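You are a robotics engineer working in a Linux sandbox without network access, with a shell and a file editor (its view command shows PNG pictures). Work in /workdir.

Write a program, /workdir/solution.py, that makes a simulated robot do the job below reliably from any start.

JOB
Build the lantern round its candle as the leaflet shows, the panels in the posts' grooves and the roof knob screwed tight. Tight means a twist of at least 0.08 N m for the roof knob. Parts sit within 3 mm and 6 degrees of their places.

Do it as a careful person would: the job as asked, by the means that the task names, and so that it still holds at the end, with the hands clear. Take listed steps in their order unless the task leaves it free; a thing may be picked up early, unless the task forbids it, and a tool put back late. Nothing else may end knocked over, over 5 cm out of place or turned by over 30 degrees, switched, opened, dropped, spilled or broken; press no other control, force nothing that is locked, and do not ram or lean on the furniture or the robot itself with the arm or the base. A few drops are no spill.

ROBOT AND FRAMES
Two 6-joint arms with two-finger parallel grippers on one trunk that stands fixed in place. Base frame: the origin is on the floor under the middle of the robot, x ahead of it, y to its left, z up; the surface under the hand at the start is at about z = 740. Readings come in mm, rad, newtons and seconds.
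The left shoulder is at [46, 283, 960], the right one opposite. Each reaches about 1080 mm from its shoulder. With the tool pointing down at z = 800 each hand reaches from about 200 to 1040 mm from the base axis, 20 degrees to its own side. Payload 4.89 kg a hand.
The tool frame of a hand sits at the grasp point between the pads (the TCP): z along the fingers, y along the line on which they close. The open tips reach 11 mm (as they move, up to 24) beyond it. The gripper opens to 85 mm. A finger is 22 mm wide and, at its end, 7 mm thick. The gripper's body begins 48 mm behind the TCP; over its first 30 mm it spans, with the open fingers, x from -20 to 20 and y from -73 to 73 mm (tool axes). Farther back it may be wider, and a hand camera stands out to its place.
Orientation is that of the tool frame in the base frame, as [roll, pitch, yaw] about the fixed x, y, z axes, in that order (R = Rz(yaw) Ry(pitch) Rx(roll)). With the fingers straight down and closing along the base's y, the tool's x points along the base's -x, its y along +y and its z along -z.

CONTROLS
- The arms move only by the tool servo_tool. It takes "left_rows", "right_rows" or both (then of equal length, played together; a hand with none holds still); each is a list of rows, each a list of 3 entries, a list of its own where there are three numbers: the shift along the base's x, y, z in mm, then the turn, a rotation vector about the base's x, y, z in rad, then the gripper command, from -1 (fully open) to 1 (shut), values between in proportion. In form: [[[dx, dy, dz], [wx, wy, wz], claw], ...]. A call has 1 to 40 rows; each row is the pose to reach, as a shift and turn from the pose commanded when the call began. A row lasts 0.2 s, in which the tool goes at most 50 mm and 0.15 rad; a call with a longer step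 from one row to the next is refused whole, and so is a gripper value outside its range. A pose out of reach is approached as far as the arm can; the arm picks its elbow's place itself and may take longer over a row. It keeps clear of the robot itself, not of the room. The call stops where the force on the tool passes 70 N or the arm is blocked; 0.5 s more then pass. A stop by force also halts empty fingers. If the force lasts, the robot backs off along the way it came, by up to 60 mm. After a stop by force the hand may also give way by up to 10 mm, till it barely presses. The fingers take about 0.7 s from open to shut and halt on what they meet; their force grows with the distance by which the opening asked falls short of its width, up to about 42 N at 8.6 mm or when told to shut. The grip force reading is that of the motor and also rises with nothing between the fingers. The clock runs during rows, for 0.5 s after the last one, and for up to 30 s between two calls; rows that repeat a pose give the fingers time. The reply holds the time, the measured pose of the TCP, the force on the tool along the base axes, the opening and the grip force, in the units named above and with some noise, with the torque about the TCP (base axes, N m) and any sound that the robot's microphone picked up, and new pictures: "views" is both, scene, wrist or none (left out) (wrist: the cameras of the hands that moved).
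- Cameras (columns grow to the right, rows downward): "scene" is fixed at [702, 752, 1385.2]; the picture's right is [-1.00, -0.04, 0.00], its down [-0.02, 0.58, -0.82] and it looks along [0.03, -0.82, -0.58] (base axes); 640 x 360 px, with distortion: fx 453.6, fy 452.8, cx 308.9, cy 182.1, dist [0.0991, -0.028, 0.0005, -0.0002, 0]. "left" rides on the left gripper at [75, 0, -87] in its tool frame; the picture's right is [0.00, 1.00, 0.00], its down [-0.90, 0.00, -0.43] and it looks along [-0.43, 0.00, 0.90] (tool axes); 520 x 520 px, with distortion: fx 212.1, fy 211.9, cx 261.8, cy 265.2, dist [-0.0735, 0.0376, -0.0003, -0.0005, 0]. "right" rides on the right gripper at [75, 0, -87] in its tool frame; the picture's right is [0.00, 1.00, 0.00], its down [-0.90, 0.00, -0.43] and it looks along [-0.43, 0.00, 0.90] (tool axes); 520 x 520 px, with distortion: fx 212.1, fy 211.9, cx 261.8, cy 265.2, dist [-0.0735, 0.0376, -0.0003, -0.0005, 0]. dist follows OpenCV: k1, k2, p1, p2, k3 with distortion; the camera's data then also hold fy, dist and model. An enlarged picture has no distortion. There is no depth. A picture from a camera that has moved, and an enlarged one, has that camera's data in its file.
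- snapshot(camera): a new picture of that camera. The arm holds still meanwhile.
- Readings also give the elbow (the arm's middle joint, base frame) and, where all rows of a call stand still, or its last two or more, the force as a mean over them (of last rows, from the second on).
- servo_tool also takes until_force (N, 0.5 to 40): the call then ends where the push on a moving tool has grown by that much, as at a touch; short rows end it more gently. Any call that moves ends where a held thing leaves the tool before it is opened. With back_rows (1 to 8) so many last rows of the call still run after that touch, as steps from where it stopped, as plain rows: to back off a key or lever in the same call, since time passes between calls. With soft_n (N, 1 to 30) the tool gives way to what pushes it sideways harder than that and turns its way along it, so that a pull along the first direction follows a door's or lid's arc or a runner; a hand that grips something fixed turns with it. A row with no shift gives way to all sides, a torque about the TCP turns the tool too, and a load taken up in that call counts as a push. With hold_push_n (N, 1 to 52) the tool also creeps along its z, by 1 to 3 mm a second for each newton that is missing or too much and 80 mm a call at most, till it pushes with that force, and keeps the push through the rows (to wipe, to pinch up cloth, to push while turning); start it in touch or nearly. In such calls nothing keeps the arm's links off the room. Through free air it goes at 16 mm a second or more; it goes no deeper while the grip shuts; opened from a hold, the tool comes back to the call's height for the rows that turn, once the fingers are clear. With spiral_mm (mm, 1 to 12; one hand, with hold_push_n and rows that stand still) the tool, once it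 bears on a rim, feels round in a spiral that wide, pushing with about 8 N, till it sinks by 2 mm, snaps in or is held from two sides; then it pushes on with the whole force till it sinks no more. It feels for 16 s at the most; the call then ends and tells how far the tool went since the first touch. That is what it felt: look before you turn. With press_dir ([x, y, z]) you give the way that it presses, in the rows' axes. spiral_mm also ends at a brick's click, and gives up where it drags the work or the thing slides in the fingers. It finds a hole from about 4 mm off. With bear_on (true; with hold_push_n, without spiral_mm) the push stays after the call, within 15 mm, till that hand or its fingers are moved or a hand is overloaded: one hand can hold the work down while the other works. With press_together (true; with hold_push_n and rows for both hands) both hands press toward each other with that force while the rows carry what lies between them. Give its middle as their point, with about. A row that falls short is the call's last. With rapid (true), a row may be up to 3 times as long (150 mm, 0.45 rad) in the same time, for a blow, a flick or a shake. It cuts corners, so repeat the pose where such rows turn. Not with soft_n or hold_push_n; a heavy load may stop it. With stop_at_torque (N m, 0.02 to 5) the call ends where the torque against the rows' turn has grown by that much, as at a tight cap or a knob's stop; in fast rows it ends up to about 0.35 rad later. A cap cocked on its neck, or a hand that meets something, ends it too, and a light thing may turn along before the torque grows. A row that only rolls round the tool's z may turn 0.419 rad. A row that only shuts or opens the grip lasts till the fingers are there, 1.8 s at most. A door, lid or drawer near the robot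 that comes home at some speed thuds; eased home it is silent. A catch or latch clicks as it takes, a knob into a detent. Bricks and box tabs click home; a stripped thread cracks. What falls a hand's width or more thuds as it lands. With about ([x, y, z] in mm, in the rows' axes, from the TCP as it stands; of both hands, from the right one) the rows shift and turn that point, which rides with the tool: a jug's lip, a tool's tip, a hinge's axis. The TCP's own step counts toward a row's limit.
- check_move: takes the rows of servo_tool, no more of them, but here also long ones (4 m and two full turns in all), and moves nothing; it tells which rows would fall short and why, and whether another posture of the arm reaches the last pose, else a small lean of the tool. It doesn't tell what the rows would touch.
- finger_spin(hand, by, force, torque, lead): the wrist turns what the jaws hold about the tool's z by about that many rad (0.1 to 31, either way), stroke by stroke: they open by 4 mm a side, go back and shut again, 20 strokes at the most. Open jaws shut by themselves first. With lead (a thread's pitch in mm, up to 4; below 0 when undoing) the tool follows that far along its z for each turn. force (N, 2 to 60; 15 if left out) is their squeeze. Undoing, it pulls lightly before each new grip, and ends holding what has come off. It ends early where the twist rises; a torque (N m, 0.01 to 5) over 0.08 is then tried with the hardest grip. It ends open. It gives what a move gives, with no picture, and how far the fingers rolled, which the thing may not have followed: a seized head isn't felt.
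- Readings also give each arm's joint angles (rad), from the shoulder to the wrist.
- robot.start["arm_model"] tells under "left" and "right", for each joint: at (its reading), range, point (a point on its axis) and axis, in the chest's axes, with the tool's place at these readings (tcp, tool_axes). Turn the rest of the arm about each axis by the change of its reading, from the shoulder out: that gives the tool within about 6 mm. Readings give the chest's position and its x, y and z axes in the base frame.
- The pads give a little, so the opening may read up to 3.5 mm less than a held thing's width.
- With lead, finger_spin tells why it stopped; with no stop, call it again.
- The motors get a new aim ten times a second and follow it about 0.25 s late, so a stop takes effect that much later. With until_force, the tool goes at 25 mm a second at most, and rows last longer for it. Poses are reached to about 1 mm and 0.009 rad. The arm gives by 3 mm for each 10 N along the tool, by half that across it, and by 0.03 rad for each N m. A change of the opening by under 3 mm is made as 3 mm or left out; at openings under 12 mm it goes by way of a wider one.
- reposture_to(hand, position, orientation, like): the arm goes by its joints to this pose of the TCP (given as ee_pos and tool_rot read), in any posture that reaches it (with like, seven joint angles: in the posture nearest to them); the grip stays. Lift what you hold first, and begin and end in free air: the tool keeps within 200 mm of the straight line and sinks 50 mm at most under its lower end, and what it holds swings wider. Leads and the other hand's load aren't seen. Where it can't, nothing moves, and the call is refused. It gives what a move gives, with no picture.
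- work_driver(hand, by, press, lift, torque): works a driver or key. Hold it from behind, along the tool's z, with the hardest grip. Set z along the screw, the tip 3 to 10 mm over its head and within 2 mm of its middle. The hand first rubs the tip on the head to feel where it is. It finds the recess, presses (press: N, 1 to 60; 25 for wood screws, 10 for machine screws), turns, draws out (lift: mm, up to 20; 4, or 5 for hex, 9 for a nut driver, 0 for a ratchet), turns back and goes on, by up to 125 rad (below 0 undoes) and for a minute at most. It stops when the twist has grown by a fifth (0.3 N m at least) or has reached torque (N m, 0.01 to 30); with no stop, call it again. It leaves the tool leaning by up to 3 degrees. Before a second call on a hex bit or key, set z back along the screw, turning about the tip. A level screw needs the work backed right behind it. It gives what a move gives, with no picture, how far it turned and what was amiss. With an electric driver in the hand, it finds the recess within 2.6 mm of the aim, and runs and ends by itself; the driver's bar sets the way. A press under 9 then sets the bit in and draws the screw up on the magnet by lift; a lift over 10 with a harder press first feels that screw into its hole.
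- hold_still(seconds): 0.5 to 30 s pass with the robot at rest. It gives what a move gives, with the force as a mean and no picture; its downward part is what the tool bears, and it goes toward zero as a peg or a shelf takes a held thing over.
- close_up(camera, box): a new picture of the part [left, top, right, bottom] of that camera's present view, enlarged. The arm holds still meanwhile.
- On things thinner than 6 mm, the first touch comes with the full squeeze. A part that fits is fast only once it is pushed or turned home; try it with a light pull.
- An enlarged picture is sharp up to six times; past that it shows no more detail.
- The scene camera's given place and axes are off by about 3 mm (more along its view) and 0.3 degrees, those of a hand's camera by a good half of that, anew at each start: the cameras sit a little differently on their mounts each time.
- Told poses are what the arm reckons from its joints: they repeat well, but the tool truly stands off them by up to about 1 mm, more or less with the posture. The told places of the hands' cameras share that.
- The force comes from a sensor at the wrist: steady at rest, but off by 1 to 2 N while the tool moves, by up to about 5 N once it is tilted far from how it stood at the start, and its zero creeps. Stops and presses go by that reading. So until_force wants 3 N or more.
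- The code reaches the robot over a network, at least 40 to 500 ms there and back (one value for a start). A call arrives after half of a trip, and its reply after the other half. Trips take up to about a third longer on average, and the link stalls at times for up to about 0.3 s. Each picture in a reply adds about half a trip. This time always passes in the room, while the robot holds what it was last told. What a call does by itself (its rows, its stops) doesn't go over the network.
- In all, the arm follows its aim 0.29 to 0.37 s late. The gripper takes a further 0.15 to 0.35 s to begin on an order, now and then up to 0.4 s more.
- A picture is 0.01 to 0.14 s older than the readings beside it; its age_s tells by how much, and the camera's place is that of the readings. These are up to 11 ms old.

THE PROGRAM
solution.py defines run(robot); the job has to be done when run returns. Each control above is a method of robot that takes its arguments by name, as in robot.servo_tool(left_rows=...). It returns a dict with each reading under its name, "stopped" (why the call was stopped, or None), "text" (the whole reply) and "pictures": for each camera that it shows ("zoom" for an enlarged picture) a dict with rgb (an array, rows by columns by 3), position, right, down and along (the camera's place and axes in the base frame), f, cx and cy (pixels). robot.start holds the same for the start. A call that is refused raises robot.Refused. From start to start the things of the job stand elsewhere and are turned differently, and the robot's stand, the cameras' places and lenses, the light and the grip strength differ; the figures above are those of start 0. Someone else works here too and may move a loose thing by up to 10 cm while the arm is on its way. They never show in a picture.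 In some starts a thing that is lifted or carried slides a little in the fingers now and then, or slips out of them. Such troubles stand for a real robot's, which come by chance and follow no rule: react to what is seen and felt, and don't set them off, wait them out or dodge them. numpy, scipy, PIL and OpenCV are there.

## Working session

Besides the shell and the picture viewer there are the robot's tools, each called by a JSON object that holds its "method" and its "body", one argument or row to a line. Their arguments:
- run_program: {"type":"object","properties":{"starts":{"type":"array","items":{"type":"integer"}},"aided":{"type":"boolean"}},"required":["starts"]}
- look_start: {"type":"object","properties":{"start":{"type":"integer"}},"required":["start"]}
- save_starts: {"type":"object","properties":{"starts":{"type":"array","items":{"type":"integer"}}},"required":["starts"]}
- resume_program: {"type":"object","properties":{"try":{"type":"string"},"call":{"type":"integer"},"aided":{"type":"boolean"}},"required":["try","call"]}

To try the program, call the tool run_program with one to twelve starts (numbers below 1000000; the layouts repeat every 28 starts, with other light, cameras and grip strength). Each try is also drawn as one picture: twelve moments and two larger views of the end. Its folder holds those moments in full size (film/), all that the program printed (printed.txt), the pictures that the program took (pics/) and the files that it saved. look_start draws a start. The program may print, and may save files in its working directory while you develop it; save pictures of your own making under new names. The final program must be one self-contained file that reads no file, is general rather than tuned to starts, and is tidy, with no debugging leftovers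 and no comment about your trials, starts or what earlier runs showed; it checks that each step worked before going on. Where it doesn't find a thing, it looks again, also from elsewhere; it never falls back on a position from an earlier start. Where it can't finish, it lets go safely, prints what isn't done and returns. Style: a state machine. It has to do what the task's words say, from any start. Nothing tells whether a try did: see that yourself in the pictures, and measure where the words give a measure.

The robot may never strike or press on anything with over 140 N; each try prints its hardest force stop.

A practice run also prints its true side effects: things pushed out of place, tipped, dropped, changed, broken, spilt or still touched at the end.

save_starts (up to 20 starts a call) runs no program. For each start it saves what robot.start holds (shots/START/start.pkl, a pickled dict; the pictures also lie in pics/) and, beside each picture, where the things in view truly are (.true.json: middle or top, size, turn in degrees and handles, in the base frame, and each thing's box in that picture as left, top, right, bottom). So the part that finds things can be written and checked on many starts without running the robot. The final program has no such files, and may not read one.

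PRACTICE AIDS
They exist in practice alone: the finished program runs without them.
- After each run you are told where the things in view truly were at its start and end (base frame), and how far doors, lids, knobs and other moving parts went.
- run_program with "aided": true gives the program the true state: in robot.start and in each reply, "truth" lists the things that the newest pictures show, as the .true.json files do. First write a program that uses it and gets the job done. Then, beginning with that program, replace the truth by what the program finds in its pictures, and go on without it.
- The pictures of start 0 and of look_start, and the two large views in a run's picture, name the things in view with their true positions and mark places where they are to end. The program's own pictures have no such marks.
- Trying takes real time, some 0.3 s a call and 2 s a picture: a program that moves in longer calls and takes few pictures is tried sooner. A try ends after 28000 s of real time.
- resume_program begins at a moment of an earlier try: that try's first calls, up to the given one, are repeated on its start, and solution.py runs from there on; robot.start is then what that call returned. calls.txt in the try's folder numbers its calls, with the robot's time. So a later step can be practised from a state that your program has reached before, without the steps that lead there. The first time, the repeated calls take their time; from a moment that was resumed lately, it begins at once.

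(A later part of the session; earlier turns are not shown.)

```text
TypeError: can't multiply sequence by non-int of type 'numpy.bool'

Trouble: can't multiply sequence by non-int of type 'numpy.bool'
Traceback (most recent call last):
  File "solution.py", line 1735, in state
    try: return f(self)
                ~^^^^^^
  File "solution.py", line 1553, in release
    guesses = [home] + [shifted(home, rise * Z)] * (5 < rise < seat.depth + seat.thread)
                       ~~~~~~~~~~~~~~~~~~~~~~~~~~^~~~~~~~~~~~~~~~~~~~~~~~~~~~~~~~~~~~~~~
TypeError: can't multiply sequence by non-int of type 'numpy.bool'

Trouble: can't multiply sequence by non-int of type 'numpy.bool'
Traceback (most recent call last):
  File "solution.py", line 1735, in state
    try: return f(self)
                ~^^^^^^
  File "solution.py", line 1553, in release
    guesses = [home] + [shifted(home, rise * Z)] * (5 < rise < seat.depth + seat.thread)
                       ~~~~~~~~~~~~~~~~~~~~~~~~~~^~~~~~~~~~~~~~~~~~~~~~~~~~~~~~~~~~~~~~~
TypeError: can't multiply sequence by non-int of type 'numpy.bool'

Trouble: can't multiply sequence by non-int of type 'numpy.bool'
Traceback (most recent call last):
  File "solution.py", line 1735, in state
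    try: return f(self)
                ~^^^^^^
  File "solution.py", line 1553, in release
    guesses = [home] + [shifted(home, rise * Z)] * (5 < rise < seat.depth + seat.thread)
                       ~~~~~~~~~~~~~~~~~~~~~~~~~~^~~~~~~~~~~~~~~~~~~~~~~~~~~~~~~~~~~~~~~
TypeError: can't multiply sequence by non-int of type 'numpy.bool'

Trouble: can't multiply sequence by non-int of type 'numpy.bool'
Not done: dish not in its place; candle not in its place; post not in its place; post not in its place; post not in its place; post not in its place; panel not in its place; panel not in its place; panel not in its place; panel not in its place; top frame not in its place; roof not in its place; dome not in its place; knob not in its place; roof knob not tight
END 81 calls 38 pics t156 r337 built 1

start 99: the program ran to its end; ended at 162 s after 82 calls; force stops 0; side effects: none; picture: runs/024_start99/film.png
truly, at the start (base frame, mm): candle dish middle [676.0, -26.0, 757.0], turned -162.0 degrees; pillar candle middle [900.0, -273.0, 787.0], turned -76.0 degrees; corner post middle [902.0, 213.0, 823.0], turned -90.0 degrees; crossed panel middle [820.0, 350.0, 810.0], turned -90.0 degrees; corner post middle [902.0, 147.0, 823.0], turned -180.0 degrees; crossed panel middle [870.0, 350.0, 810.0], turned -90.0 degrees; corner post middle [968.0, 213.0, 823.0], turned 0.0 degrees; crossed panel middle [920.0, 350.0, 810.0], turned -90.0 degrees; corner post middle [968.0, 147.0, 823.0], turned -90.0 degrees; crossed panel middle [970.0, 350.0, 810.0], turned -90.0 degrees; top frame middle [768.0, 177.0, 758.0], turned -90.0 degrees; lantern roof middle [775.0, -205.0, 792.0], turned -90.0 degrees; cupola dome middle [959.0, -371.0, 756.0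], turned 34.0 degrees; roof knob middle [878.0, -396.0, 762.0], turned -114.0 degrees; lantern base middle [825.0, -15.0, 764.0], turned -90.0 degrees
truly, at the end (base frame, mm): candle dish middle [825.0, -15.0, 781.0], turned -165.0 degrees; pillar candle middle [900.0, -273.0, 787.0], turned -76.0 degrees; corner post middle [902.0, 213.0, 823.0], turned -90.0 degrees; crossed panel middle [820.0, 350.0, 810.0], turned -90.0 degrees; corner post middle [902.0, 147.0, 823.0], turned -180.0 degrees; crossed panel middle [870.0, 350.0, 810.0], turned -90.0 degrees; corner post middle [968.0, 213.0, 823.0], turned 0.0 degrees; crossed panel middle [920.0, 350.0, 810.0], turned -90.0 degrees; corner post middle [968.0, 147.0, 823.0], turned -90.0 degrees; crossed panel middle [970.0, 350.0, 810.0], turned -90.0 degrees; top frame middle [768.0, 177.0, 758.0], turned -90.0 degrees; lantern roof middle [775.0, -205.0, 792.0], turned -90.0 degrees; cupola dome middle [959.0, -371.0, 756.0], turned 34.0 degrees; roof knob middle [878.0, -396.0, 762.0], turned -114.0 degrees
~~~~~^~~~~~~~~~~~~~~~~~~~~~~~~~~~~~~~~~~~~~~
TypeError: can't multiply sequence by non-int of type 'numpy.bool'

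Trouble: can't multiply sequence by non-int of type 'numpy.bool'
Traceback (most recent call last):
  File "solution.py", line 1735, in state
    try: return f(self)
                ~^^^^^^
  File "solution.py", line 1553, in release
    guesses = [home] + [shifted(home, rise * Z)] * (5 < rise < seat.depth + seat.thread)
                       ~~~~~~~~~~~~~~~~~~~~~~~~~~^~~~~~~~~~~~~~~~~~~~~~~~~~~~~~~~~~~~~~~
TypeError: can't multiply sequence by non-int of type 'numpy.bool'

Trouble: can't multiply sequence by non-int of type 'numpy.bool'
Traceback (most recent call last):
  File "solution.py", line 1735, in state
    try: return f(self)
                ~^^^^^^
  File "solution.py", line 1553, in release
    guesses = [home] + [shifted(home, rise * Z)] * (5 < rise < seat.depth + seat.thread)
                       ~~~~~~~~~~~~~~~~~~~~~~~~~~^~~~~~~~~~~~~~~~~~~~~~~~~~~~~~~~~~~~~~~
TypeError: can't multiply sequence by non-int of type 'numpy.bool'

Trouble: can't multiply sequence by non-int of type 'numpy.bool'
Traceback (most recent call last):
  File "solution.py", line 1735, in state
    try: return f(self)
                ~^^^^^^
  File "solution.py", line 1553, in release
    guesses = [home] + [shifted(home, rise * Z)] * (5 < rise < seat.depth + seat.thread)
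                       ~~~~~~~~~~~~~~~~~~~~~~~~~~^~~~~~~~~~~~~~~~~~~~~~~~~~~~~~~~~~~~~~~
TypeError: can't multiply sequence by non-int of type 'numpy.bool'

Trouble: can't multiply sequence by non-int of type 'numpy.bool'
Traceback (most recent call last):
  File "solution.py", line 1735, in state
    try: return f(self)
                ~^^^^^^
  File "solution.py", line 1553, in release
    guesses = [home] + [shifted(home, rise * Z)] * (5 < rise < seat.depth + seat.thread)
                       ~~~~~~~~~~~~~~~~~~~~~~~~~~^~~~~~~~~~~~~~~~~~~~~~~~~~~~~~~~~~~~~~~
TypeError: can't multiply sequence by non-int of type 'numpy.bool'

Trouble: can't multiply sequence by non-int of type 'numpy.bool'
Not done: dish not in its place; candle not in its place; post not in its place; post not in its place; post not in its place; post not in its place; panel not in its place; panel not in its place; panel not in its place; panel not in its place; top frame not in its place; roof not in its place; dome not in its place; knob not in its place; roof knob not tight
END 82 calls 36 pics t162 r318 built 1

start 100: the program ran to its end; ended at 146 s after 75 calls; force stops 0; side effects: none; picture: runs/024_start100/film.png
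truly, at the start (base frame, mm): candle dish middle [880.0, -215.0, 757.0], turned -90.0 degrees; pillar candle middle [880.0, -305.0, 787.0], turned -90.0 degrees; corner post middle [852.0, 163.0, 823.0], turned -90.0 degrees; crossed panel middle [770.0, 300.0, 810.0], turned -90.0 degrees; corner post middle [852.0, 97.0, 823.0], turned -180.0 degrees; crossed panel middle [820.0, 300.0, 810.0], turned -90.0 degrees; corner post middle [918.0, 163.0, 823.0], turned 0.0 degrees; crossed panel middle [870.0, 300.0, 810.0], turned -90.0 degrees; corner post middle [918.0, 97.0, 823.0], turned -90.0 degrees; crossed panel middle [920.0, 300.0, 810.0], turned -90.0 degrees; top frame middle [718.0, 127.0, 758.0], turned -90.0 degrees; lantern roof middle [725.0, -255.0, 792.0], turned -90.0 degrees; cupola dome middle [871.0, -423.0, 756.0], turned 147.0 degrees; roof knob middle [744.0, -457.0, 762.0], turned -113.0 degrees; lantern base middle [775.0, -65.0, 764.0], turned -90.0 degrees; lantern work board middle [785.0, -65.0, 754.0], turned -90.0 degrees
truly, at the end (base frame, mm): candle dish middle [775.0, -65.0, 781.0], turned -11.0 degrees; pillar candle middle [880.0, -305.0, 787.0], turned -90.0 degrees; corner post middle [852.0, 163.0, 823.0], turned -90.0 degrees; crossed panel middle [770.0, 300.0, 810.0], turned -90.0 degrees; corner post middle [852.0, 97.0, 823.0], turned -180.0 degrees; crossed panel middle [820.0, 300.0, 810.0], turned -90.0 degrees; corner post middle [918.0, 163.0, 823.0], turned 0.0 degrees; crossed panel middle [870.0, 300.0, 810.0], turned -90.0 degrees; corner post middle [918.0, 97.0, 823.0], turned -90.0 degrees; crossed panel middle [920.0, 300.0, 810.0], turned -90.0 degrees; top frame middle [718.0, 127.0, 758.0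], turned -90.0 degrees; lantern roof middle [725.0, -255.0, 792.0], turned -90.0 degrees; cupola dome middle [871.0, -423.0, 756.0], turned 147.0 degrees; roof knob middle [744.0, -457.0, 762.0], turned -113.0 degrees
~~~~~^~~~~~~~~~~~~~~~~~~~~~~~~~~~~~~~~~~~~~~
TypeError: can't multiply sequence by non-int of type 'numpy.bool'

Trouble: can't multiply sequence by non-int of type 'numpy.bool'
Traceback (most recent call last):
  File "solution.py", line 1735, in state
    try: return f(self)
                ~^^^^^^
  File "solution.py", line 1553, in release
    guesses = [home] + [shifted(home, rise * Z)] * (5 < rise < seat.depth + seat.thread)
                       ~~~~~~~~~~~~~~~~~~~~~~~~~~^~~~~~~~~~~~~~~~~~~~~~~~~~~~~~~~~~~~~~~
TypeError: can't multiply sequence by non-int of type 'numpy.bool'

Trouble: can't multiply sequence by non-int of type 'numpy.bool'
Traceback (most recent call last):
  File "solution.py", line 1735, in state
    try: return f(self)
                ~^^^^^^
  File "solution.py", line 1553, in release
    guesses = [home] + [shifted(home, rise * Z)] * (5 < rise < seat.depth + seat.thread)
                       ~~~~~~~~~~~~~~~~~~~~~~~~~~^~~~~~~~~~~~~~~~~~~~~~~~~~~~~~~~~~~~~~~
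TypeError: can't multiply sequence by non-int of type 'numpy.bool'

Trouble: can't multiply sequence by non-int of type 'numpy.bool'
Traceback (most recent call last):
  File "solution.py", line 1735, in state
    try: return f(self)
                ~^^^^^^
  File "solution.py", line 1553, in release
    guesses = [home] + [shifted(home, rise * Z)] * (5 < rise < seat.depth + seat.thread)
                       ~~~~~~~~~~~~~~~~~~~~~~~~~~^~~~~~~~~~~~~~~~~~~~~~~~~~~~~~~~~~~~~~~
TypeError: can't multiply sequence by non-int of type 'numpy.bool'

Trouble: can't multiply sequence by non-int of type 'numpy.bool'
Traceback (most recent call last):
  File "solution.py", line 1735, in state
    try: return f(self)
                ~^^^^^^
  File "solution.py", line 1553, in release
    guesses = [home] + [shifted(home, rise * Z)] * (5 < rise < seat.depth + seat.thread)
                       ~~~~~~~~~~~~~~~~~~~~~~~~~~^~~~~~~~~~~~~~~~~~~~~~~~~~~~~~~~~~~~~~~
TypeError: can't multiply sequence by non-int of type 'numpy.bool'

Trouble: can't multiply sequence by non-int of type 'numpy.bool'
Not done: dish not in its place; candle not in its place; post not in its place; post not in its place; post not in its place; post not in its place; panel not in its place; panel not in its place; panel not in its place; panel not in its place; top frame not in its place; roof not in its place; dome not in its place; knob not in its place; roof knob not tight
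END 75 calls 35 pics t146 r320 built 1

start 101: the program crashed; ended at 178 s after 89 calls; force stops 0; side effects: none; picture: runs/024_start101/film.png
truly, at the start (base frame, mm): candle dish middle [916.0, -184.0, 757.0], turned -175.0 degrees; pillar candle middle [926.0, -264.0, 787.0], turned -6.0 degrees; corner post middle [852.0, 263.0, 823.0], turned -90.0 degrees; crossed panel middle [770.0, 400.0, 810.0], turned -90.0 degrees; corner post middle [852.0, 197.0, 823.0], turned -180.0 degrees; crossed panel middle [820.0, 400.0, 810.0], turned -90.0 degrees; corner post middle [918.0, 263.0, 823.0], turned 0.0 degrees; crossed panel middle [870.0, 400.0, 810.0], turned -90.0 degrees; corner post middle [918.0, 197.0, 823.0], turned -90.0 degrees; crossed panel middle [920.0, 400.0, 810.0], turned -90.0 degrees; top frame middle [718.0, 227.0, 758.0], turned -90.0 degrees; lantern roof middle [725.0, -155.0, 792.0], turned -90.0 degrees; cupola dome middle [889.0, -375.0, 756.0], turned -62.0 degrees; roof knob middle [739.0, -292.0, 762.0], turned 85.0 degrees; lantern base middle [775.0, 35.0, 764.0], turned -90.0 degrees
truly, at the end (base frame, mm): candle dish middle [775.0, 36.0, 781.0], turned 105.0 degrees; pillar candle middle [926.0, -264.0, 787.0], turned -6.0 degrees; corner post middle [852.0, 263.0, 823.0], turned -90.0 degrees; crossed panel middle [770.0, 400.0, 810.0], turned -90.0 degrees; corner post middle [852.0, 197.0, 823.0], turned -180.0 degrees; crossed panel middle [820.0, 400.0, 810.0], turned -90.0 degrees; corner post middle [918.0, 263.0, 823.0], turned 0.0 degrees; crossed panel middle [870.0, 400.0, 810.0], turned -90.0 degrees; corner post middle [918.0, 197.0, 823.0], turned -90.0 degrees; crossed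 panel middle [920.0, 400.0, 810.0], turned -90.0 degrees; top frame middle [718.0, 227.0, 758.0], turned -90.0 degrees; lantern roof middle [725.0, -155.0, 792.0], turned -90.0 degrees; cupola dome middle [889.0, -375.0, 756.0], turned -62.0 degrees; roof knob middle [739.0, -292.0, 762.0], turned 85.0 degrees
~~~~~~~^~~~~~~~~~~~~~~~~~~~~~~~~~~~~~~~~~~~~~~
TypeError: can't multiply sequence by non-int of type 'numpy.bool'

Trouble: can't multiply sequence by non-int of type 'numpy.bool'
Traceback (most recent call last):
  File "solution.py", line 1735, in state
    try: return f(self)
                ~^^^^^^
  File "solution.py", line 1553, in release
    guesses = [home] + [shifted(home, rise * Z)] * (5 < rise < seat.depth + seat.thread)
                       ~~~~~~~~~~~~~~~~~~~~~~~~~~^~~~~~~~~~~~~~~~~~~~~~~~~~~~~~~~~~~~~~~
TypeError: can't multiply sequence by non-int of type 'numpy.bool'

Trouble: can't multiply sequence by non-int of type 'numpy.bool'
Traceback (most recent call last):
  File "solution.py", line 1735, in state
    try: return f(self)
                ~^^^^^^
  File "solution.py", line 1553, in release
    guesses = [home] + [shifted(home, rise * Z)] * (5 < rise < seat.depth + seat.thread)
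                       ~~~~~~~~~~~~~~~~~~~~~~~~~~^~~~~~~~~~~~~~~~~~~~~~~~~~~~~~~~~~~~~~~
TypeError: can't multiply sequence by non-int of type 'numpy.bool'

Trouble: can't multiply sequence by non-int of type 'numpy.bool'
Traceback (most recent call last):
  File "solution.py", line 1735, in state
    try: return f(self)
                ~^^^^^^
  File "solution.py", line 1553, in release
    guesses = [home] + [shifted(home, rise * Z)] * (5 < rise < seat.depth + seat.thread)
                       ~~~~~~~~~~~~~~~~~~~~~~~~~~^~~~~~~~~~~~~~~~~~~~~~~~~~~~~~~~~~~~~~~
TypeError: can't multiply sequence by non-int of type 'numpy.bool'

Trouble: can't multiply sequence by non-int of type 'numpy.bool'
Not done: dish not in its place; candle not in its place; post not in its place; post not in its place; post not in its place; post not in its place; panel not in its place; panel not in its place; panel not in its place; panel not in its place; top frame not in its place; roof not in its place; dome not in its place; knob not in its place; roof knob not tight
Traceback (most recent call last):
  File "solution.py", line 1753, in run
    flush(b.bench); pickle.dump(SNAPS,open('snaps.pkl','wb'))
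                    ~~~~~~~~~~~^^^^^^^^^^^^^^^^^^^^^^^^^^^^^^
_pickle.PicklingError: Can't pickle <class '<run_path>.Thing'>: import of module '<run_path>' failed

start 102: the program ran to its end; ended at 154 s after 75 calls; force stops 0; side effects: none; picture: runs/024_start102/film.png
truly, at the start (base frame, mm): candle dish middle [880.0, -215.0, 757.0], turned -90.0 degrees; pillar candle middle [874.0, -419.0, 787.0], turned -158.0 degrees; corner post middle [852.0, 163.0, 823.0], turned -90.0 degrees; crossed panel middle [770.0, 300.0, 810.0], turned -90.0 degrees; corner post middle [852.0, 97.0, 823.0], turned -180.0 degrees; crossed panel middle [820.0, 300.0, 810.0], turned -90.0 degrees; corner post middle [918.0, 163.0, 823.0], turned 0.0 degrees; crossed panel middle [870.0, 300.0, 810.0], turned -90.0 degrees; corner post middle [918.0, 97.0, 823.0], turned -90.0 degrees; crossed panel middle [920.0, 300.0, 810.0], turned -90.0 degrees; top frame middle [718.0, 127.0, 758.0], turned -90.0 degrees; lantern roof middle [725.0, -255.0, 792.0], turned -90.0 degrees; cupola dome middle [738.0, -450.0, 756.0], turned -105.0 degrees; roof knob middle [861.0, -498.0, 762.0], turned 57.0 degrees; lantern base middle [775.0, -65.0, 764.0], turned -90.0 degrees
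truly, at the end (base frame, mm): candle dish middle [775.0, -64.0, 781.0], turned -90.0 degrees; pillar candle middle [874.0, -419.0, 787.0], turned -159.0 degrees; corner post middle [852.0, 163.0, 823.0], turned -90.0 degrees; crossed panel middle [770.0, 300.0, 810.0], turned -90.0 degrees; corner post middle [852.0, 97.0, 823.0], turned 180.0 degrees; crossed panel middle [820.0, 300.0, 810.0], turned -90.0 degrees; corner post middle [918.0, 163.0, 823.0], turned 0.0 degrees; crossed panel middle [870.0, 300.0, 810.0], turned -90.0 degrees; corner post middle [918.0, 97.0, 823.0], turned -90.0 degrees; crossed panel middle [920.0, 300.0, 810.0], turned -90.0 degrees; top frame middle [718.0, 127.0, 758.0], turned -90.0 degrees; lantern roof middle [725.0, -255.0, 792.0], turned -90.0 degrees; cupola dome middle [738.0, -450.0, 756.0], turned -105.0 degrees; roof knob middle [861.0, -498.0, 762.0], turned 57.0 degrees
~~~~~^~~~~~~~~~~~~~~~~~~~~~~~~~~~~~~~~~~~~~~
TypeError: can't multiply sequence by non-int of type 'numpy.bool'

Trouble: can't multiply sequence by non-int of type 'numpy.bool'
Traceback (most recent call last):
  File "solution.py", line 1735, in state
    try: return f(self)
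                ~^^^^^^
  File "solution.py", line 1553, in release
    guesses = [home] + [shifted(home, rise * Z)] * (5 < rise < seat.depth + seat.thread)
                       ~~~~~~~~~~~~~~~~~~~~~~~~~~^~~~~~~~~~~~~~~~~~~~~~~~~~~~~~~~~~~~~~~
TypeError: can't multiply sequence by non-int of type 'numpy.bool'

Trouble: can't multiply sequence by non-int of type 'numpy.bool'
Traceback (most recent call last):
  File "solution.py", line 1735, in state
    try: return f(self)
                ~^^^^^^
  File "solution.py", line 1553, in release
    guesses = [home] + [shifted(home, rise * Z)] * (5 < rise < seat.depth + seat.thread)
                       ~~~~~~~~~~~~~~~~~~~~~~~~~~^~~~~~~~~~~~~~~~~~~~~~~~~~~~~~~~~~~~~~~
TypeError: can't multiply sequence by non-int of type 'numpy.bool'

Trouble: can't multiply sequence by non-int of type 'numpy.bool'
Traceback (most recent call last):
  File "solution.py", line 1735, in state
    try: return f(self)
                ~^^^^^^
  File "solution.py", line 1553, in release
    guesses = [home] + [shifted(home, rise * Z)] * (5 < rise < seat.depth + seat.thread)
                       ~~~~~~~~~~~~~~~~~~~~~~~~~~^~~~~~~~~~~~~~~~~~~~~~~~~~~~~~~~~~~~~~~
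TypeError: can't multiply sequence by non-int of type 'numpy.bool'

Trouble: can't multiply sequence by non-int of type 'numpy.bool'
Traceback (most recent call last):
  File "solution.py", line 1735, in state
    try: return f(self)
                ~^^^^^^
  File "solution.py", line 1553, in release
    guesses = [home] + [shifted(home, rise * Z)] * (5 < rise < seat.depth + seat.thread)
                       ~~~~~~~~~~~~~~~~~~~~~~~~~~^~~~~~~~~~~~~~~~~~~~~~~~~~~~~~~~~~~~~~~
TypeError: can't multiply sequence by non-int of type 'numpy.bool'

Trouble: can't multiply sequence by non-int of type 'numpy.bool'
Not done: dish not in its place; candle not in its place; post not in its place; post not in its place; post not in its place; post not in its place; panel not in its place; panel not in its place; panel not in its place; panel not in its place; top frame not in its place; roof not in its place; dome not in its place; knob not in its place; roof knob not tight
END 75 calls 35 pics t153 r324 built 1

start 103: the program ran to its end; ended at 143 s after 75 calls; force stops 0; side effects: none; picture: runs/024_start103/film.png
truly, at the start (base frame, mm): candle dish middle [974.0, -298.0, 754.0], turned 11.0 degrees; pillar candle middle [903.0, -228.0, 787.0], turned 92.0 degrees; corner post middle [852.0, 263.0, 823.0], turned -90.0 degrees; crossed panel middle [770.0, 400.0, 810.0], turned -90.0 degrees; corner post middle [852.0, 197.0, 823.0], turned 180.0 degrees; crossed panel middle [820.0, 400.0, 810.0], turned -90.0 degrees; corner post middle [918.0, 263.0, 823.0], turned 0.0 degrees; crossed panel middle [870.0, 400.0, 810.0], turned -90.0 degrees; corner post middle [918.0, 197.0, 823.0], turned -90.0 degrees; crossed panel middle [920.0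, 400.0, 810.0], turned -90.0 degrees; top frame middle [718.0, 227.0, 758.0], turned -90.0 degrees; lantern roof middle [725.0, -155.0, 792.0], turned -90.0 degrees; cupola dome middle [870.0, -360.0, 756.0], turned -20.0 degrees; roof knob middle [785.0, -400.0, 762.0], turned 139.0 degrees; lantern work board middle [785.0, 35.0, 754.0], turned -90.0 degrees; lantern base middle [775.0, 35.0, 764.0], turned -90.0 degrees
truly, at the end (base frame, mm): candle dish middle [775.0, 35.0, 781.0], turned 11.0 degrees; pillar candle middle [903.0, -228.0, 787.0], turned 92.0 degrees; corner post middle [852.0, 263.0, 823.0], turned -90.0 degrees; crossed panel middle [770.0, 400.0, 810.0], turned -90.0 degrees; corner post middle [852.0, 197.0, 823.0], turned 180.0 degrees; crossed panel middle [820.0, 400.0, 810.0], turned -90.0 degrees; corner post middle [918.0, 263.0, 823.0], turned 0.0 degrees; crossed panel middle [870.0, 400.0, 810.0], turned -90.0 degrees; corner post middle [918.0, 197.0, 823.0], turned -90.0 degrees; crossed panel middle [920.0, 400.0, 810.0], turned -90.0 degrees; top frame middle [718.0, 227.0, 758.0], turned -90.0 degrees; lantern roof middle [725.0, -155.0, 792.0], turned -90.0 degrees; cupola dome middle [870.0, -360.0, 756.0], turned -20.0 degrees; roof knob middle [785.0, -400.0, 762.0], turned 139.0 degrees
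~~~~~^~~~~~~~~~~~~~~~~~~~~~~~~~~~~~~~~~~~~~~
TypeError: can't multiply sequence by non-int of type 'numpy.bool'

Trouble: can't multiply sequence by non-int of type 'numpy.bool'
Traceback (most recent call last):
  File "solution.py", line 1735, in state
    try: return f(self)
                ~^^^^^^
  File "solution.py", line 1553, in release
    guesses = [home] + [shifted(home, rise * Z)] * (5 < rise < seat.depth + seat.thread)
                       ~~~~~~~~~~~~~~~~~~~~~~~~~~^~~~~~~~~~~~~~~~~~~~~~~~~~~~~~~~~~~~~~~
TypeError: can't multiply sequence by non-int of type 'numpy.bool'

Trouble: can't multiply sequence by non-int of type 'numpy.bool'
Traceback (most recent call last):
  File "solution.py", line 1735, in state
    try: return f(self)
                ~^^^^^^
  File "solution.py", line 1553, in release
    guesses = [home] + [shifted(home, rise * Z)] * (5 < rise < seat.depth + seat.thread)
                       ~~~~~~~~~~~~~~~~~~~~~~~~~~^~~~~~~~~~~~~~~~~~~~~~~~~~~~~~~~~~~~~~~
TypeError: can't multiply sequence by non-int of type 'numpy.bool'

Trouble: can't multiply sequence by non-int of type 'numpy.bool'
Traceback (most recent call last):
  File "solution.py", line 1735, in state
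    try: return f(self)
                ~^^^^^^
  File "solution.py", line 1553, in release
    guesses = [home] + [shifted(home, rise * Z)] * (5 < rise < seat.depth + seat.thread)
                       ~~~~~~~~~~~~~~~~~~~~~~~~~~^~~~~~~~~~~~~~~~~~~~~~~~~~~~~~~~~~~~~~~
TypeError: can't multiply sequence by non-int of type 'numpy.bool'

Trouble: can't multiply sequence by non-int of type 'numpy.bool'
Traceback (most recent call last):
  File "solution.py", line 1735, in state
    try: return f(self)
                ~^^^^^^
  File "solution.py", line 1553, in release
    guesses = [home] + [shifted(home, rise * Z)] * (5 < rise < seat.depth + seat.thread)
                       ~~~~~~~~~~~~~~~~~~~~~~~~~~^~~~~~~~~~~~~~~~~~~~~~~~~~~~~~~~~~~~~~~
TypeError: can't multiply sequence by non-int of type 'numpy.bool'

Trouble: can't multiply sequence by non-int of type 'numpy.bool'
Not done: dish not in its place; candle not in its place; post not in its place; post not in its place; post not in its place; post not in its place; panel not in its place; panel not in its place; panel not in its place; panel not in its place; top frame not in its place; roof not in its place; dome not in its place; knob not in its place; roof knob not tight
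END 75 calls 36 pics t143 r334 built 1

start 104: the program ran to its end; ended at 147 s after 75 calls; force stops 0; side effects: none; picture: runs/024_start104/film.png
truly, at the start (base frame, mm): candle dish middle [851.0, -283.0, 757.0], turned 170.0 degrees; pillar candle middle [815.0, -404.0, 787.0], turned -44.0 degrees; corner post middle [852.0, 163.0, 823.0], turned -90.0 degrees; crossed panel middle [770.0, 300.0, 810.0], turned -90.0 degrees; corner post middle [852.0, 97.0, 823.0], turned -180.0 degrees; crossed panel middle [820.0, 300.0, 810.0], turned -90.0 degrees; corner post middle [918.0, 163.0, 823.0], turned 0.0 degrees; crossed panel middle [870.0, 300.0, 810.0], turned -90.0 degrees; corner post middle [918.0, 97.0, 823.0], turned -90.0 degrees; crossed panel middle [920.0, 300.0, 810.0], turned -90.0 degrees; top frame middle [718.0, 127.0, 758.0], turned -90.0 degrees; lantern roof middle [725.0, -255.0, 792.0], turned -90.0 degrees; cupola dome middle [913.0, -415.0, 756.0], turned 100.0 degrees
truly, at the end (base frame, mm): candle dish middle [775.0, -65.0, 781.0], turned 169.0 degrees; pillar candle middle [815.0, -404.0, 787.0], turned -44.0 degrees; corner post middle [852.0, 163.0, 823.0], turned -90.0 degrees; crossed panel middle [770.0, 300.0, 810.0], turned -90.0 degrees; corner post middle [852.0, 97.0, 823.0], turned 180.0 degrees; crossed panel middle [820.0, 300.0, 810.0], turned -90.0 degrees; corner post middle [918.0, 163.0, 823.0], turned 0.0 degrees; crossed panel middle [870.0, 300.0, 810.0], turned -90.0 degrees; corner post middle [918.0, 97.0, 823.0], turned -90.0 degrees; crossed panel middle [920.0, 300.0, 810.0], turned -90.0 degrees; top frame middle [718.0, 127.0, 758.0], turned -90.0 degrees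; lantern roof middle [725.0, -255.0, 792.0], turned -90.0 degrees; cupola dome middle [913.0, -415.0, 756.0], turned 100.0 degrees; roof knob middle [840.0, -469.0, 762.0], turned -165.0 degrees
~~~~~^~~~~~~~~~~~~~~~~~~~~~~~~~~~~~~~~~~~~~~
TypeError: can't multiply sequence by non-int of type 'numpy.bool'

Trouble: can't multiply sequence by non-int of type 'numpy.bool'
Traceback (most recent call last):
  File "solution.py", line 1735, in state
    try: return f(self)
                ~^^^^^^
  File "solution.py", line 1553, in release
    guesses = [home] + [shifted(home, rise * Z)] * (5 < rise < seat.depth + seat.thread)
                       ~~~~~~~~~~~~~~~~~~~~~~~~~~^~~~~~~~~~~~~~~~~~~~~~~~~~~~~~~~~~~~~~~
TypeError: can't multiply sequence by non-int of type 'numpy.bool'

Trouble: can't multiply sequence by non-int of type 'numpy.bool'
Traceback (most recent call last):
  File "solution.py", line 1735, in state
    try: return f(self)
                ~^^^^^^
  File "solution.py", line 1553, in release
    guesses = [home] + [shifted(home, rise * Z)] * (5 < rise < seat.depth + seat.thread)
                       ~~~~~~~~~~~~~~~~~~~~~~~~~~^~~~~~~~~~~~~~~~~~~~~~~~~~~~~~~~~~~~~~~
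TypeError: can't multiply sequence by non-int of type 'numpy.bool'

Trouble: can't multiply sequence by non-int of type 'numpy.bool'
Traceback (most recent call last):
  File "solution.py", line 1735, in state
    try: return f(self)
                ~^^^^^^
  File "solution.py", line 1553, in release
    guesses = [home] + [shifted(home, rise * Z)] * (5 < rise < seat.depth + seat.thread)
                       ~~~~~~~~~~~~~~~~~~~~~~~~~~^~~~~~~~~~~~~~~~~~~~~~~~~~~~~~~~~~~~~~~
TypeError: can't multiply sequence by non-int of type 'numpy.bool'

Trouble: can't multiply sequence by non-int of type 'numpy.bool'
Traceback (most recent call last):
  File "solution.py", line 1735, in state
    try: return f(self)
                ~^^^^^^
  File "solution.py", line 1553, in release
    guesses = [home] + [shifted(home, rise * Z)] * (5 < rise < seat.depth + seat.thread)
                       ~~~~~~~~~~~~~~~~~~~~~~~~~~^~~~~~~~~~~~~~~~~~~~~~~~~~~~~~~~~~~~~~~
TypeError: can't multiply sequence by non-int of type 'numpy.bool'

Trouble: can't multiply sequence by non-int of type 'numpy.bool'
Not done: dish not in its place; candle not in its place; post not in its place; post not in its place; post not in its place; post not in its place; panel not in its place; panel not in its place; panel not in its place; panel not in its place; top frame not in its place; roof not in its place; dome not in its place; knob not in its place; roof knob not tight
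END 75 calls 35 pics t147 r303 built 1

start 105: the program ran to its end; ended at 162 s after 77 calls; force stops 0; side effects: none; picture: runs/024_start105/film.png
truly, at the start (base frame, mm): candle dish middle [880.0, -315.0, 757.0], turned -90.0 degrees; pillar candle middle [897.0, -576.0, 787.0], turned -38.0 degrees; corner post middle [852.0, 63.0, 823.0], turned -90.0 degrees; crossed panel middle [770.0, 200.0, 810.0], turned -90.0 degrees; corner post middle [852.0, -3.0, 823.0], turned -180.0 degrees; crossed panel middle [820.0, 200.0, 810.0], turned -90.0 degrees; corner post middle [918.0, 63.0, 823.0], turned 0.0 degrees; crossed panel middle [870.0, 200.0, 810.0], turned -90.0 degrees; corner post middle [918.0, -3.0, 823.0], turned -90.0 degrees; crossed panel middle [920.0, 200.0, 810.0], turned -90.0 degrees; top frame middle [718.0, 27.0, 758.0], turned -90.0 degrees; lantern roof middle [725.0, -355.0, 792.0], turned -90.0 degrees; cupola dome middle [705.0, -477.0, 756.0], turned 89.0 degrees; roof knob middle [797.0, -566.0, 762.0], turned 84.0 degrees; lantern base middle [775.0, -165.0, 764.0], turned -90.0 degrees; lantern work board middle [785.0, -165.0, 754.0], turned -90.0 degrees
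truly, at the end (base frame, mm): candle dish middle [775.0, -164.0, 781.0], turned -90.0 degrees; pillar candle middle [897.0, -576.0, 787.0], turned -38.0 degrees; corner post middle [852.0, 63.0, 823.0], turned -90.0 degrees; crossed panel middle [770.0, 200.0, 810.0], turned -90.0 degrees; corner post middle [852.0, -3.0, 823.0], turned 180.0 degrees; crossed panel middle [820.0, 200.0, 810.0], turned -90.0 degrees; corner post middle [918.0, 63.0, 823.0], turned 0.0 degrees; crossed panel middle [870.0, 200.0, 810.0], turned -90.0 degrees; corner post middle [918.0, -3.0, 823.0], turned -90.0 degrees; crossed panel middle [920.0, 200.0, 810.0], turned -90.0 degrees; top frame middle [718.0, 27.0, 758.0], turned -90.0 degrees; lantern roof middle [725.0, -355.0, 792.0], turned -90.0 degrees; cupola dome middle [705.0, -477.0, 756.0], turned 89.0 degrees; roof knob middle [797.0, -566.0, 762.0], turned 84.0 degrees
~~~~~^~~~~~~~~~~~~~~~~~~~~~~~~~~~~~~~~~~~~~~
TypeError: can't multiply sequence by non-int of type 'numpy.bool'

Trouble: can't multiply sequence by non-int of type 'numpy.bool'
Traceback (most recent call last):
  File "solution.py", line 1735, in state
    try: return f(self)
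                ~^^^^^^
  File "solution.py", line 1553, in release
    guesses = [home] + [shifted(home, rise * Z)] * (5 < rise < seat.depth + seat.thread)
                       ~~~~~~~~~~~~~~~~~~~~~~~~~~^~~~~~~~~~~~~~~~~~~~~~~~~~~~~~~~~~~~~~~
TypeError: can't multiply sequence by non-int of type 'numpy.bool'

Trouble: can't multiply sequence by non-int of type 'numpy.bool'
Traceback (most recent call last):
  File "solution.py", line 1735, in state
    try: return f(self)
                ~^^^^^^
  File "solution.py", line 1553, in release
    guesses = [home] + [shifted(home, rise * Z)] * (5 < rise < seat.depth + seat.thread)
                       ~~~~~~~~~~~~~~~~~~~~~~~~~~^~~~~~~~~~~~~~~~~~~~~~~~~~~~~~~~~~~~~~~
TypeError: can't multiply sequence by non-int of type 'numpy.bool'

Trouble: can't multiply sequence by non-int of type 'numpy.bool'
Traceback (most recent call last):
  File "solution.py", line 1735, in state
    try: return f(self)
                ~^^^^^^
  File "solution.py", line 1553, in release
    guesses = [home] + [shifted(home, rise * Z)] * (5 < rise < seat.depth + seat.thread)
                       ~~~~~~~~~~~~~~~~~~~~~~~~~~^~~~~~~~~~~~~~~~~~~~~~~~~~~~~~~~~~~~~~~
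TypeError: can't multiply sequence by non-int of type 'numpy.bool'

Trouble: can't multiply sequence by non-int of type 'numpy.bool'
Traceback (most recent call last):
  File "solution.py", line 1735, in state
    try: return f(self)
                ~^^^^^^
  File "solution.py", line 1553, in release
    guesses = [home] + [shifted(home, rise * Z)] * (5 < rise < seat.depth + seat.thread)
                       ~~~~~~~~~~~~~~~~~~~~~~~~~~^~~~~~~~~~~~~~~~~~~~~~~~~~~~~~~~~~~~~~~
TypeError: can't multiply sequence by non-int of type 'numpy.bool'

Trouble: can't multiply sequence by non-int of type 'numpy.bool'
Not done: dish not in its place; candle not in its place; post not in its place; post not in its place; post not in its place; post not in its place; panel not in its place; panel not in its place; panel not in its place; panel not in its place; top frame not in its place; roof not in its place; dome not in its place; knob not in its place; roof knob not tight
END 77 calls 37 pics t162 r324 built 1

start 106: the program ran to its end; ended at 174 s after 76 calls; force stops 0; side effects: none; picture: runs/024_start106/film.png
truly, at the start (base frame, mm): candle dish middle [873.0, -234.0, 757.0], turned -134.0 degrees; pillar candle middle [886.0, -321.0, 787.0], turned -21.0 degrees; corner post middle [852.0, 213.0, 823.0], turned -90.0 degrees; crossed panel middle [770.0, 350.0, 810.0], turned -90.0 degrees; corner post middle [852.0, 147.0, 823.0], turned -180.0 degrees; crossed panel middle [820.0, 350.0, 810.0], turned -90.0 degrees; corner post middle [918.0, 213.0, 823.0], turned 0.0 degrees; crossed panel middle [870.0, 350.0, 810.0], turned -90.0 degrees; corner post middle [918.0, 147.0, 823.0], turned -90.0 degrees; crossed panel middle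 [920.0, 350.0, 810.0], turned -90.0 degrees; top frame middle [718.0, 177.0, 758.0], turned -90.0 degrees; lantern roof middle [725.0, -205.0, 792.0], turned -90.0 degrees; cupola dome middle [721.0, -411.0, 756.0], turned -109.0 degrees; lantern work board middle [785.0, -15.0, 754.0], turned -90.0 degrees; lantern base middle [775.0, -15.0, 764.0], turned -90.0 degrees
truly, at the end (base frame, mm): candle dish middle [774.0, -14.0, 781.0], turned -53.0 degrees; pillar candle middle [886.0, -321.0, 787.0], turned -21.0 degrees; corner post middle [852.0, 213.0, 823.0], turned -90.0 degrees; crossed panel middle [770.0, 350.0, 810.0], turned -90.0 degrees; corner post middle [852.0, 147.0, 823.0], turned 180.0 degrees; crossed panel middle [820.0, 350.0, 810.0], turned -90.0 degrees; corner post middle [918.0, 213.0, 823.0], turned 0.0 degrees; crossed panel middle [870.0, 350.0, 810.0], turned -90.0 degrees; corner post middle [918.0, 147.0, 823.0], turned -90.0 degrees; crossed panel middle [920.0, 350.0, 810.0], turned -90.0 degrees; top frame middle [718.0, 177.0, 758.0], turned -90.0 degrees; lantern roof middle [725.0, -205.0, 792.0], turned -90.0 degrees; cupola dome middle [721.0, -411.0, 756.0], turned -110.0 degrees; roof knob middle [890.0, -400.0, 762.0], turned 170.0 degrees
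~~~~~^~~~~~~~~~~~~~~~~~~~~~~~~~~~~~~~~~~~~~~
TypeError: can't multiply sequence by non-int of type 'numpy.bool'

Trouble: can't multiply sequence by non-int of type 'numpy.bool'
Traceback (most recent call last):
  File "solution.py", line 1735, in state
    try: return f(self)
                ~^^^^^^
  File "solution.py", line 1553, in release
    guesses = [home] + [shifted(home, rise * Z)] * (5 < rise < seat.depth + seat.thread)
                       ~~~~~~~~~~~~~~~~~~~~~~~~~~^~~~~~~~~~~~~~~~~~~~~~~~~~~~~~~~~~~~~~~
TypeError: can't multiply sequence by non-int of type 'numpy.bool'

Trouble: can't multiply sequence by non-int of type 'numpy.bool'
Traceback (most recent call last):
  File "solution.py", line 1735, in state
    try: return f(self)
                ~^^^^^^
  File "solution.py", line 1553, in release
    guesses = [home] + [shifted(home, rise * Z)] * (5 < rise < seat.depth + seat.thread)
                       ~~~~~~~~~~~~~~~~~~~~~~~~~~^~~~~~~~~~~~~~~~~~~~~~~~~~~~~~~~~~~~~~~
TypeError: can't multiply sequence by non-int of type 'numpy.bool'

Trouble: can't multiply sequence by non-int of type 'numpy.bool'
Traceback (most recent call last):
  File "solution.py", line 1735, in state
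    try: return f(self)
                ~^^^^^^
  File "solution.py", line 1553, in release
    guesses = [home] + [shifted(home, rise * Z)] * (5 < rise < seat.depth + seat.thread)
                       ~~~~~~~~~~~~~~~~~~~~~~~~~~^~~~~~~~~~~~~~~~~~~~~~~~~~~~~~~~~~~~~~~
TypeError: can't multiply sequence by non-int of type 'numpy.bool'

Trouble: can't multiply sequence by non-int of type 'numpy.bool'
Traceback (most recent call last):
  File "solution.py", line 1735, in state
    try: return f(self)
                ~^^^^^^
  File "solution.py", line 1553, in release
    guesses = [home] + [shifted(home, rise * Z)] * (5 < rise < seat.depth + seat.thread)
                       ~~~~~~~~~~~~~~~~~~~~~~~~~~^~~~~~~~~~~~~~~~~~~~~~~~~~~~~~~~~~~~~~~
TypeError: can't multiply sequence by non-int of type 'numpy.bool'

Trouble: can't multiply sequence by non-int of type 'numpy.bool'
Not done: dish not in its place; candle not in its place; post not in its place; post not in its place; post not in its place; post not in its place; panel not in its place; panel not in its place; panel not in its place; panel not in its place; top frame not in its place; roof not in its place; dome not in its place; knob not in its place; roof knob not tight
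END 76 calls 36 pics t174 r317 built 1

start 107: the program ran to its end; ended at 137 s after 76 calls; force stops 0; side effects: none; picture: runs/024_start107/film.png
truly, at the start (base frame, mm): candle dish middle [880.0, -215.0, 757.0], turned -90.0 degrees; pillar candle middle [809.0, -392.0, 787.0], turned -161.0 degrees; corner post middle [852.0, 163.0, 823.0], turned -90.0 degrees; crossed panel middle [770.0, 300.0, 810.0], turned -90.0 degrees; corner post middle [852.0, 97.0, 823.0], turned -180.0 degrees; crossed panel middle [820.0, 300.0, 810.0], turned -90.0 degrees; corner post middle [918.0, 163.0, 823.0], turned 0.0 degrees; crossed panel middle [870.0, 300.0, 810.0], turned -90.0 degrees; corner post middle [918.0, 97.0, 823.0], turned -90.0 degrees; crossed panel middle [920.0, 300.0, 810.0], turned -90.0 degrees; top frame middle [718.0, 127.0, 758.0], turned -90.0 degrees; lantern roof middle [725.0, -255.0, 792.0], turned -90.0 degrees; cupola dome middle [945.0, -436.0, 756.0], turned 168.0 degrees; roof knob middle [755.0, -485.0, 762.0], turned 6.0 degrees; lantern work board middle [785.0, -65.0, 754.0], turned -90.0 degrees
truly, at the end (base frame, mm): candle dish middle [775.0, -64.0, 781.0], turned -90.0 degrees; pillar candle middle [809.0, -392.0, 787.0], turned -161.0 degrees; corner post middle [852.0, 163.0, 823.0], turned -90.0 degrees; crossed panel middle [770.0, 300.0, 810.0], turned -90.0 degrees; corner post middle [852.0, 97.0, 823.0], turned 180.0 degrees; crossed panel middle [820.0, 300.0, 810.0], turned -90.0 degrees; corner post middle [918.0, 163.0, 823.0], turned 0.0 degrees; crossed panel middle [870.0, 300.0, 810.0], turned -90.0 degrees; corner post middle [918.0, 97.0, 823.0], turned -90.0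 degrees; crossed panel middle [920.0, 300.0, 810.0], turned -90.0 degrees; top frame middle [718.0, 127.0, 758.0], turned -90.0 degrees; lantern roof middle [725.0, -255.0, 792.0], turned -90.0 degrees; cupola dome middle [945.0, -436.0, 756.0], turned 168.0 degrees; roof knob middle [755.0, -485.0, 762.0], turned 6.0 degrees
~~~~~^~~~~~~~~~~~~~~~~~~~~~~~~~~~~~~~~~~~~~~
TypeError: can't multiply sequence by non-int of type 'numpy.bool'

Trouble: can't multiply sequence by non-int of type 'numpy.bool'
Traceback (most recent call last):
  File "solution.py", line 1735, in state
    try: return f(self)
                ~^^^^^^
  File "solution.py", line 1553, in release
    guesses = [home] + [shifted(home, rise * Z)] * (5 < rise < seat.depth + seat.thread)
                       ~~~~~~~~~~~~~~~~~~~~~~~~~~^~~~~~~~~~~~~~~~~~~~~~~~~~~~~~~~~~~~~~~
TypeError: can't multiply sequence by non-int of type 'numpy.bool'

Trouble: can't multiply sequence by non-int of type 'numpy.bool'
Traceback (most recent call last):
  File "solution.py", line 1735, in state
    try: return f(self)
                ~^^^^^^
  File "solution.py", line 1553, in release
    guesses = [home] + [shifted(home, rise * Z)] * (5 < rise < seat.depth + seat.thread)
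                       ~~~~~~~~~~~~~~~~~~~~~~~~~~^~~~~~~~~~~~~~~~~~~~~~~~~~~~~~~~~~~~~~~
TypeError: can't multiply sequence by non-int of type 'numpy.bool'

Trouble: can't multiply sequence by non-int of type 'numpy.bool'
Traceback (most recent call last):
  File "solution.py", line 1735, in state
    try: return f(self)
                ~^^^^^^
  File "solution.py", line 1553, in release
    guesses = [home] + [shifted(home, rise * Z)] * (5 < rise < seat.depth + seat.thread)
                       ~~~~~~~~~~~~~~~~~~~~~~~~~~^~~~~~~~~~~~~~~~~~~~~~~~~~~~~~~~~~~~~~~
TypeError: can't multiply sequence by non-int of type 'numpy.bool'

Trouble: can't multiply sequence by non-int of type 'numpy.bool'
Traceback (most recent call last):
  File "solution.py", line 1735, in state
    try: return f(self)
                ~^^^^^^
  File "solution.py", line 1553, in release
    guesses = [home] + [shifted(home, rise * Z)] * (5 < rise < seat.depth + seat.thread)
                       ~~~~~~~~~~~~~~~~~~~~~~~~~~^~~~~~~~~~~~~~~~~~~~~~~~~~~~~~~~~~~~~~~
TypeError: can't multiply sequence by non-int of type 'numpy.bool'

Trouble: can't multiply sequence by non-int of type 'numpy.bool'
Not done: dish not in its place; candle not in its place; post not in its place; post not in its place; post not in its place; post not in its place; panel not in its place; panel not in its place; panel not in its place; panel not in its place; top frame not in its place; roof not in its place; dome not in its place; knob not in its place; roof knob not tight
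END 76 calls 36 pics t137 r296 built 1
```

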